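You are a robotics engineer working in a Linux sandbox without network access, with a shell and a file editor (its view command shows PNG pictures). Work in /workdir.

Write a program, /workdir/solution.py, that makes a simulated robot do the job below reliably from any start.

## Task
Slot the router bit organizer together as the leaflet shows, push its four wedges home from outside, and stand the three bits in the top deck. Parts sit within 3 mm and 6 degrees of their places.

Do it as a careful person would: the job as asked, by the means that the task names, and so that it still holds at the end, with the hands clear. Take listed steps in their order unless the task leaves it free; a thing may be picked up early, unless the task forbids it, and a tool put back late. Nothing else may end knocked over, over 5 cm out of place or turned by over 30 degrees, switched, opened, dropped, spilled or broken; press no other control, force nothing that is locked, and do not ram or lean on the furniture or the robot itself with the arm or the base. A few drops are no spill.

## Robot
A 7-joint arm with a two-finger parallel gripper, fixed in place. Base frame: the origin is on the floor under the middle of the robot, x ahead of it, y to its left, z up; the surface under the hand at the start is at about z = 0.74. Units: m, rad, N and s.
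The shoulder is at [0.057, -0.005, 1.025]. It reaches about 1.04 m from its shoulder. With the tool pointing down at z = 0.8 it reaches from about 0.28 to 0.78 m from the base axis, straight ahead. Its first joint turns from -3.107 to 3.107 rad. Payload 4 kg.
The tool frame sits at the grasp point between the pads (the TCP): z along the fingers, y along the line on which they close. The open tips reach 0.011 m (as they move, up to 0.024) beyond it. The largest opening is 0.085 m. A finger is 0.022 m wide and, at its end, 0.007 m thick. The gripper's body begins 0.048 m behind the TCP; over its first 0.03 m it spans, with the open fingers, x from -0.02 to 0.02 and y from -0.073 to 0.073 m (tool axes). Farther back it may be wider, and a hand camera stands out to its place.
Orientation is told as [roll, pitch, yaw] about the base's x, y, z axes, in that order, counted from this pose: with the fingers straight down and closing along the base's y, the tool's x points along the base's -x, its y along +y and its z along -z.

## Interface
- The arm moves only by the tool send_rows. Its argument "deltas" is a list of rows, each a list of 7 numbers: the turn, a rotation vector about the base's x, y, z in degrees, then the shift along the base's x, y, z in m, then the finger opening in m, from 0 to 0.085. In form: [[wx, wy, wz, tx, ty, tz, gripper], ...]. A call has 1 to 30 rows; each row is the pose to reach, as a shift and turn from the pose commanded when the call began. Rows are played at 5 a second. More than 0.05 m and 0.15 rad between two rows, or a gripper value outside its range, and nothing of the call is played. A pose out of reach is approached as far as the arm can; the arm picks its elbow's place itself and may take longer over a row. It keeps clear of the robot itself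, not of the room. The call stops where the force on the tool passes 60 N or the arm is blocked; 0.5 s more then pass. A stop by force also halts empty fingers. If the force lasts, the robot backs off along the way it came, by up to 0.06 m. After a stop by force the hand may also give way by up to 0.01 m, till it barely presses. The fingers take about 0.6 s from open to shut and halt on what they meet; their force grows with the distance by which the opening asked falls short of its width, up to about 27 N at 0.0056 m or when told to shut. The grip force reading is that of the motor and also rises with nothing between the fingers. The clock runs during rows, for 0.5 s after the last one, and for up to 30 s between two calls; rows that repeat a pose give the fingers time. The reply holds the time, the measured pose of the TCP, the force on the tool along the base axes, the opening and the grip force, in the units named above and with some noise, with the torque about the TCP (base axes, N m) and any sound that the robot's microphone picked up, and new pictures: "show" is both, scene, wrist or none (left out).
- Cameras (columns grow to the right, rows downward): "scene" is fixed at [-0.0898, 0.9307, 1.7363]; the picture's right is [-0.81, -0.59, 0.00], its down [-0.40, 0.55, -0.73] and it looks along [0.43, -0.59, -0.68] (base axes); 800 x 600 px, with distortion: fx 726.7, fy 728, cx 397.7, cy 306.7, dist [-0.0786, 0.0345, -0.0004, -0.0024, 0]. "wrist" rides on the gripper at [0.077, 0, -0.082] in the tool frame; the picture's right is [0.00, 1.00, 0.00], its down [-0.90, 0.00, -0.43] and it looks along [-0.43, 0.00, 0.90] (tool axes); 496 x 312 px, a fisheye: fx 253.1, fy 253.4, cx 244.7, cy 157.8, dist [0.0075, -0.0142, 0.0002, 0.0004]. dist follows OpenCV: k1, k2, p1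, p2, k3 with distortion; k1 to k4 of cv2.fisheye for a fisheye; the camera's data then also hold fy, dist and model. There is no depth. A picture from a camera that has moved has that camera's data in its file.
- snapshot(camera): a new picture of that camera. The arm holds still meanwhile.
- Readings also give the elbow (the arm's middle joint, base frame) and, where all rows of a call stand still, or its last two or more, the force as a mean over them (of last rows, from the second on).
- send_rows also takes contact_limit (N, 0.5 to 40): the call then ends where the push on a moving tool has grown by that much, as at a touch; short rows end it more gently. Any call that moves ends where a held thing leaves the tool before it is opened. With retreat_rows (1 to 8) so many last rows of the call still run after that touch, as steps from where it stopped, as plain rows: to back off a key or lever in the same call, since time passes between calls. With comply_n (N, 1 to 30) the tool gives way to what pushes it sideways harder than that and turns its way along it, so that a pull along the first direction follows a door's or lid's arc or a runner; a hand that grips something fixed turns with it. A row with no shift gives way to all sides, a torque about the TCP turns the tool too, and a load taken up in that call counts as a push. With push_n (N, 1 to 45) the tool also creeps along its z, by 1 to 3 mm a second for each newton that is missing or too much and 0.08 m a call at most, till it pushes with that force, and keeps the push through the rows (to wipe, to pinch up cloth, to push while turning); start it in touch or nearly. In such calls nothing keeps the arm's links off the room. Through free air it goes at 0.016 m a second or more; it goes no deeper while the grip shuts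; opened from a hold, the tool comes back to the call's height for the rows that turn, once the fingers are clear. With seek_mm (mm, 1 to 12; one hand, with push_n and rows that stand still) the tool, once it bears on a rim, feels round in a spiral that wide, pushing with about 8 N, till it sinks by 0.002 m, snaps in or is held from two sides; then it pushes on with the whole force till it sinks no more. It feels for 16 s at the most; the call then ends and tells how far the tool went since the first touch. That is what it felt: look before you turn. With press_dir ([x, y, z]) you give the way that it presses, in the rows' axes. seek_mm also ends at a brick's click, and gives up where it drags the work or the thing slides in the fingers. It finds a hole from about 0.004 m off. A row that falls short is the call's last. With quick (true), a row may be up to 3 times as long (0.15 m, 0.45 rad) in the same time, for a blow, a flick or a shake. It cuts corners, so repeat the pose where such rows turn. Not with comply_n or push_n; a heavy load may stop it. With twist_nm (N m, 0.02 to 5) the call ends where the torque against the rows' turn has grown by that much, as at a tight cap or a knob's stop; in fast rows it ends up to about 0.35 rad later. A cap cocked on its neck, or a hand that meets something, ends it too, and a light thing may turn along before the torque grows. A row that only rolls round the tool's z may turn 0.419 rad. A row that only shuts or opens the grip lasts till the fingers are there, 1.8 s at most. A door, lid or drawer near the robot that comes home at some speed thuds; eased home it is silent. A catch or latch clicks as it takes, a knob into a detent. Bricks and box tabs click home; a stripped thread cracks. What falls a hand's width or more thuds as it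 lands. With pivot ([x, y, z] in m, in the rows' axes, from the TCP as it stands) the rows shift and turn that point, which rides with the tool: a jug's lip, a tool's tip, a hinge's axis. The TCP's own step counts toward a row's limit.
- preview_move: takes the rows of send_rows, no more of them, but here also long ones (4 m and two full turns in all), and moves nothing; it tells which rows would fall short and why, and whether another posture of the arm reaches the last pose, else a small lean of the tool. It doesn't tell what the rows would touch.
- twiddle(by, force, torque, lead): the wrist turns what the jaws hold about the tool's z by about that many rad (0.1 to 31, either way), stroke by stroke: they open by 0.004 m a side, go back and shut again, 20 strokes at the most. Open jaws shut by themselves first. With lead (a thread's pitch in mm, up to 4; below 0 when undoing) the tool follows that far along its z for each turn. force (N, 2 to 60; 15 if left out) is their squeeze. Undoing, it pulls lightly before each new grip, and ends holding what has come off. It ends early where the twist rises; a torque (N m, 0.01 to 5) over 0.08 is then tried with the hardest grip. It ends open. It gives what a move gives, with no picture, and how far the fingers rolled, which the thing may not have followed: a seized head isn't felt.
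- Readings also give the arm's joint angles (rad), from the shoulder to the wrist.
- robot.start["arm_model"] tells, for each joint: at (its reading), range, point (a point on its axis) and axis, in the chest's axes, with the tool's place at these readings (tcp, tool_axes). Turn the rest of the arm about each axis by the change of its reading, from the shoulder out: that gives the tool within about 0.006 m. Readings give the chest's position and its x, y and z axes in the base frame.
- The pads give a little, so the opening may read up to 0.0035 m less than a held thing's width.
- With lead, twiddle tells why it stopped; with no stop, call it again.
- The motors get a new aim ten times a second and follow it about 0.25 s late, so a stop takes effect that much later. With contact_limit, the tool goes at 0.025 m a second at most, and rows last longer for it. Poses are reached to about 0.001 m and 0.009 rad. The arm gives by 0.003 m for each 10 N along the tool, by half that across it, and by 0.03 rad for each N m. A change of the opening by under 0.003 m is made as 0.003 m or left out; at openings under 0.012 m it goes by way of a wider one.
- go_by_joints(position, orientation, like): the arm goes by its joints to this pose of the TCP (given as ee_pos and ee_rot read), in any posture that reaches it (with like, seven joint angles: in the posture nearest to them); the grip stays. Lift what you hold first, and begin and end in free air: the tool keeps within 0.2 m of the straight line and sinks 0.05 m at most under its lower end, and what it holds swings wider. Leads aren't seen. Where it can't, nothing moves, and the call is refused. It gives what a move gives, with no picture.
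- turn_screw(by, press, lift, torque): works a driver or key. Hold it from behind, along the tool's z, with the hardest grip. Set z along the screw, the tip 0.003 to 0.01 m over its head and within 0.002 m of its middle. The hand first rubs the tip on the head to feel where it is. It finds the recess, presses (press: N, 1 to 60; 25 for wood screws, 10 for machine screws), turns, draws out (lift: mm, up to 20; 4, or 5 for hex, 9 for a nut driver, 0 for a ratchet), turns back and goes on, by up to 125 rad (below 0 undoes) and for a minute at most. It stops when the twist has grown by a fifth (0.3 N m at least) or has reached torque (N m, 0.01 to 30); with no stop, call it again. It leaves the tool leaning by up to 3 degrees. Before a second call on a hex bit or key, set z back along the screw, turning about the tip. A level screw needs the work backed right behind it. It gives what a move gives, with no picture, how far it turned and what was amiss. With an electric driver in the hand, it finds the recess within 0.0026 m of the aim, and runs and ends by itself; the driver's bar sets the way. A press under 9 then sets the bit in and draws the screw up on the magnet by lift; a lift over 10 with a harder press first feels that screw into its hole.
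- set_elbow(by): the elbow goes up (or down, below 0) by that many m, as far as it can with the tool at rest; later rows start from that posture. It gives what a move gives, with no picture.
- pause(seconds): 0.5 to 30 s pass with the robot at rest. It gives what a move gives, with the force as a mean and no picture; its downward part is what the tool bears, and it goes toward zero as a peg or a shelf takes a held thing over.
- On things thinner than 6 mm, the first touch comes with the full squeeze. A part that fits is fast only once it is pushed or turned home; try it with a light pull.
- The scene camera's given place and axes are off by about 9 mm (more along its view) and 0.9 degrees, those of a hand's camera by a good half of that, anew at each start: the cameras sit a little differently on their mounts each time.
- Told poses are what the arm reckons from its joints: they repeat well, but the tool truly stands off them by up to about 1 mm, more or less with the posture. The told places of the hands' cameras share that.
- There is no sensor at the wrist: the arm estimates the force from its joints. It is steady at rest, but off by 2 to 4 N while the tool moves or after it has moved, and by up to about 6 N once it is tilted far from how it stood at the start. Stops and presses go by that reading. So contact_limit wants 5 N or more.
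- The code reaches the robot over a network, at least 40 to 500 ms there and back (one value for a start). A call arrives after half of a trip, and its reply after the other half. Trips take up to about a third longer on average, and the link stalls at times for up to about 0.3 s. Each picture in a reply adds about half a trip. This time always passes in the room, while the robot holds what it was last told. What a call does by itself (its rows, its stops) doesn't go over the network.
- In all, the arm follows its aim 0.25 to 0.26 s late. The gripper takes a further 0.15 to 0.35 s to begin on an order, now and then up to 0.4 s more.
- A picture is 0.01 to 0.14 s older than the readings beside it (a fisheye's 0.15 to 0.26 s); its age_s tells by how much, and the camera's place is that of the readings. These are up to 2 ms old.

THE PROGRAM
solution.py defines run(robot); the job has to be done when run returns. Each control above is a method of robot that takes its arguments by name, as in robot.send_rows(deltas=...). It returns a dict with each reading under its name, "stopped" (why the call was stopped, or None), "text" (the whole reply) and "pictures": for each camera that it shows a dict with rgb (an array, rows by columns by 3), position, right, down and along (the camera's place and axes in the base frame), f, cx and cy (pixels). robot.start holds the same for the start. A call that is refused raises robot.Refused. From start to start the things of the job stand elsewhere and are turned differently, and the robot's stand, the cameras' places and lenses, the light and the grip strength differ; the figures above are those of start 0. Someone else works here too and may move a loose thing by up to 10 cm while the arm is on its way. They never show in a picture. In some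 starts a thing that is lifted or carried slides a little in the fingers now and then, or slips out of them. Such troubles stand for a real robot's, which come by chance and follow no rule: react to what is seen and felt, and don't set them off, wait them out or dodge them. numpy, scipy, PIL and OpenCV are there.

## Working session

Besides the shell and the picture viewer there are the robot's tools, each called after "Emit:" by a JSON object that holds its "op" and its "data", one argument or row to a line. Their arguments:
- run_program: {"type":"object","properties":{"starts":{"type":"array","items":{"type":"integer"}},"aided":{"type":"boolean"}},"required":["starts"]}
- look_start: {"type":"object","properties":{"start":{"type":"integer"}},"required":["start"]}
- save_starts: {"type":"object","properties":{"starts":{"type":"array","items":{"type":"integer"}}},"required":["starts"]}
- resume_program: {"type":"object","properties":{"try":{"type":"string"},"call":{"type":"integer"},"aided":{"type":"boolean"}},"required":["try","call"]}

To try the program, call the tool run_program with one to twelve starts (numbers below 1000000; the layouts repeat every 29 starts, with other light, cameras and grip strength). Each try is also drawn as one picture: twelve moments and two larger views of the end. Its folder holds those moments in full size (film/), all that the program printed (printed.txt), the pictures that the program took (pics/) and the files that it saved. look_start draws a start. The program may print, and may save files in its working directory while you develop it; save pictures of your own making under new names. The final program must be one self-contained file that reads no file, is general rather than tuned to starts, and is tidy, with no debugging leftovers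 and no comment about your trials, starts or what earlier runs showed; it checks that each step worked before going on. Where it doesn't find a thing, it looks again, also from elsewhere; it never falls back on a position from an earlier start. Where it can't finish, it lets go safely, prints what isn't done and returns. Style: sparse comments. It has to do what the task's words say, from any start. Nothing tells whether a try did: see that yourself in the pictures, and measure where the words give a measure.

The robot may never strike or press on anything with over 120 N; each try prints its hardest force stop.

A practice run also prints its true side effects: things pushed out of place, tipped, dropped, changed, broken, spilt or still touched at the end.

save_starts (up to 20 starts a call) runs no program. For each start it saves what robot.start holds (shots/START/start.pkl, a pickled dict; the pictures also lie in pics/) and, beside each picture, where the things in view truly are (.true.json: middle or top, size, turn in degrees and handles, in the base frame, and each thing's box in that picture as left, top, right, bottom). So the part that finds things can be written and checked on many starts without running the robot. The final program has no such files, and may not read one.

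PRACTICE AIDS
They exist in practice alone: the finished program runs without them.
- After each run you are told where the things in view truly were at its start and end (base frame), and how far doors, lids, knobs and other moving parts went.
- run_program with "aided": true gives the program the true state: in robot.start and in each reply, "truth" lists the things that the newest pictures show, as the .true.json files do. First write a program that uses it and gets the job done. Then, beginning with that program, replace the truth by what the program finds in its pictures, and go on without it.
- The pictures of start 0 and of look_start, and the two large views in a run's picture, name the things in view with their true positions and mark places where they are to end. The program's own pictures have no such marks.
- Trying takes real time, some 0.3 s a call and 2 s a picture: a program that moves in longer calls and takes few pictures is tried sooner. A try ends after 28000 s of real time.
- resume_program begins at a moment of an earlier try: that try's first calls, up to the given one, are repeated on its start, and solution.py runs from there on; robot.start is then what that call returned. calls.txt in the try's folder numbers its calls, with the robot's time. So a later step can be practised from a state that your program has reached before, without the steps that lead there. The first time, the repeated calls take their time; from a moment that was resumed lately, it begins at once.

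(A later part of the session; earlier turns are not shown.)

View /workdir/runs/051_start209/film.png

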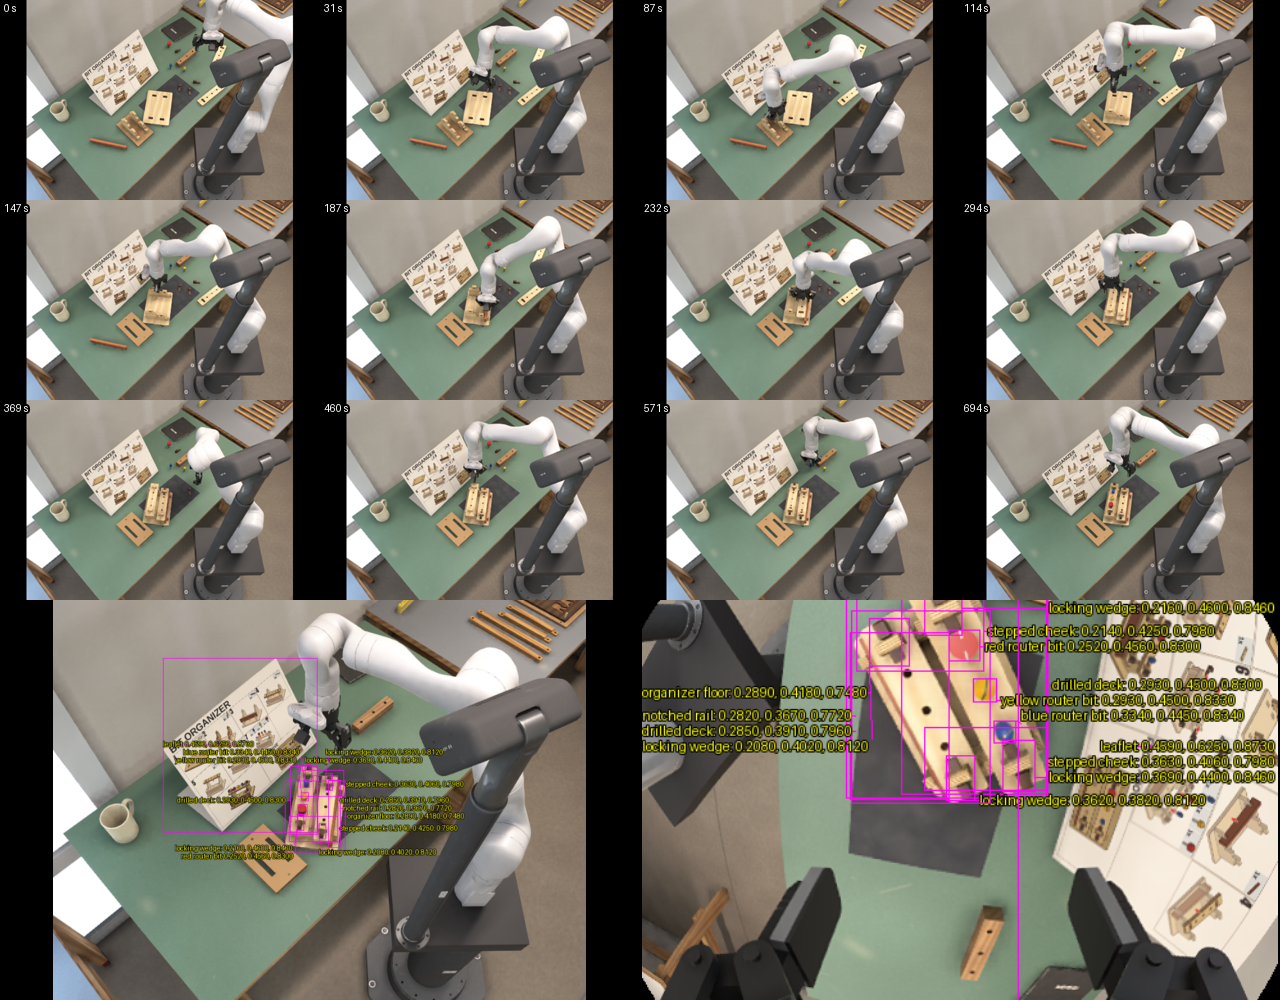

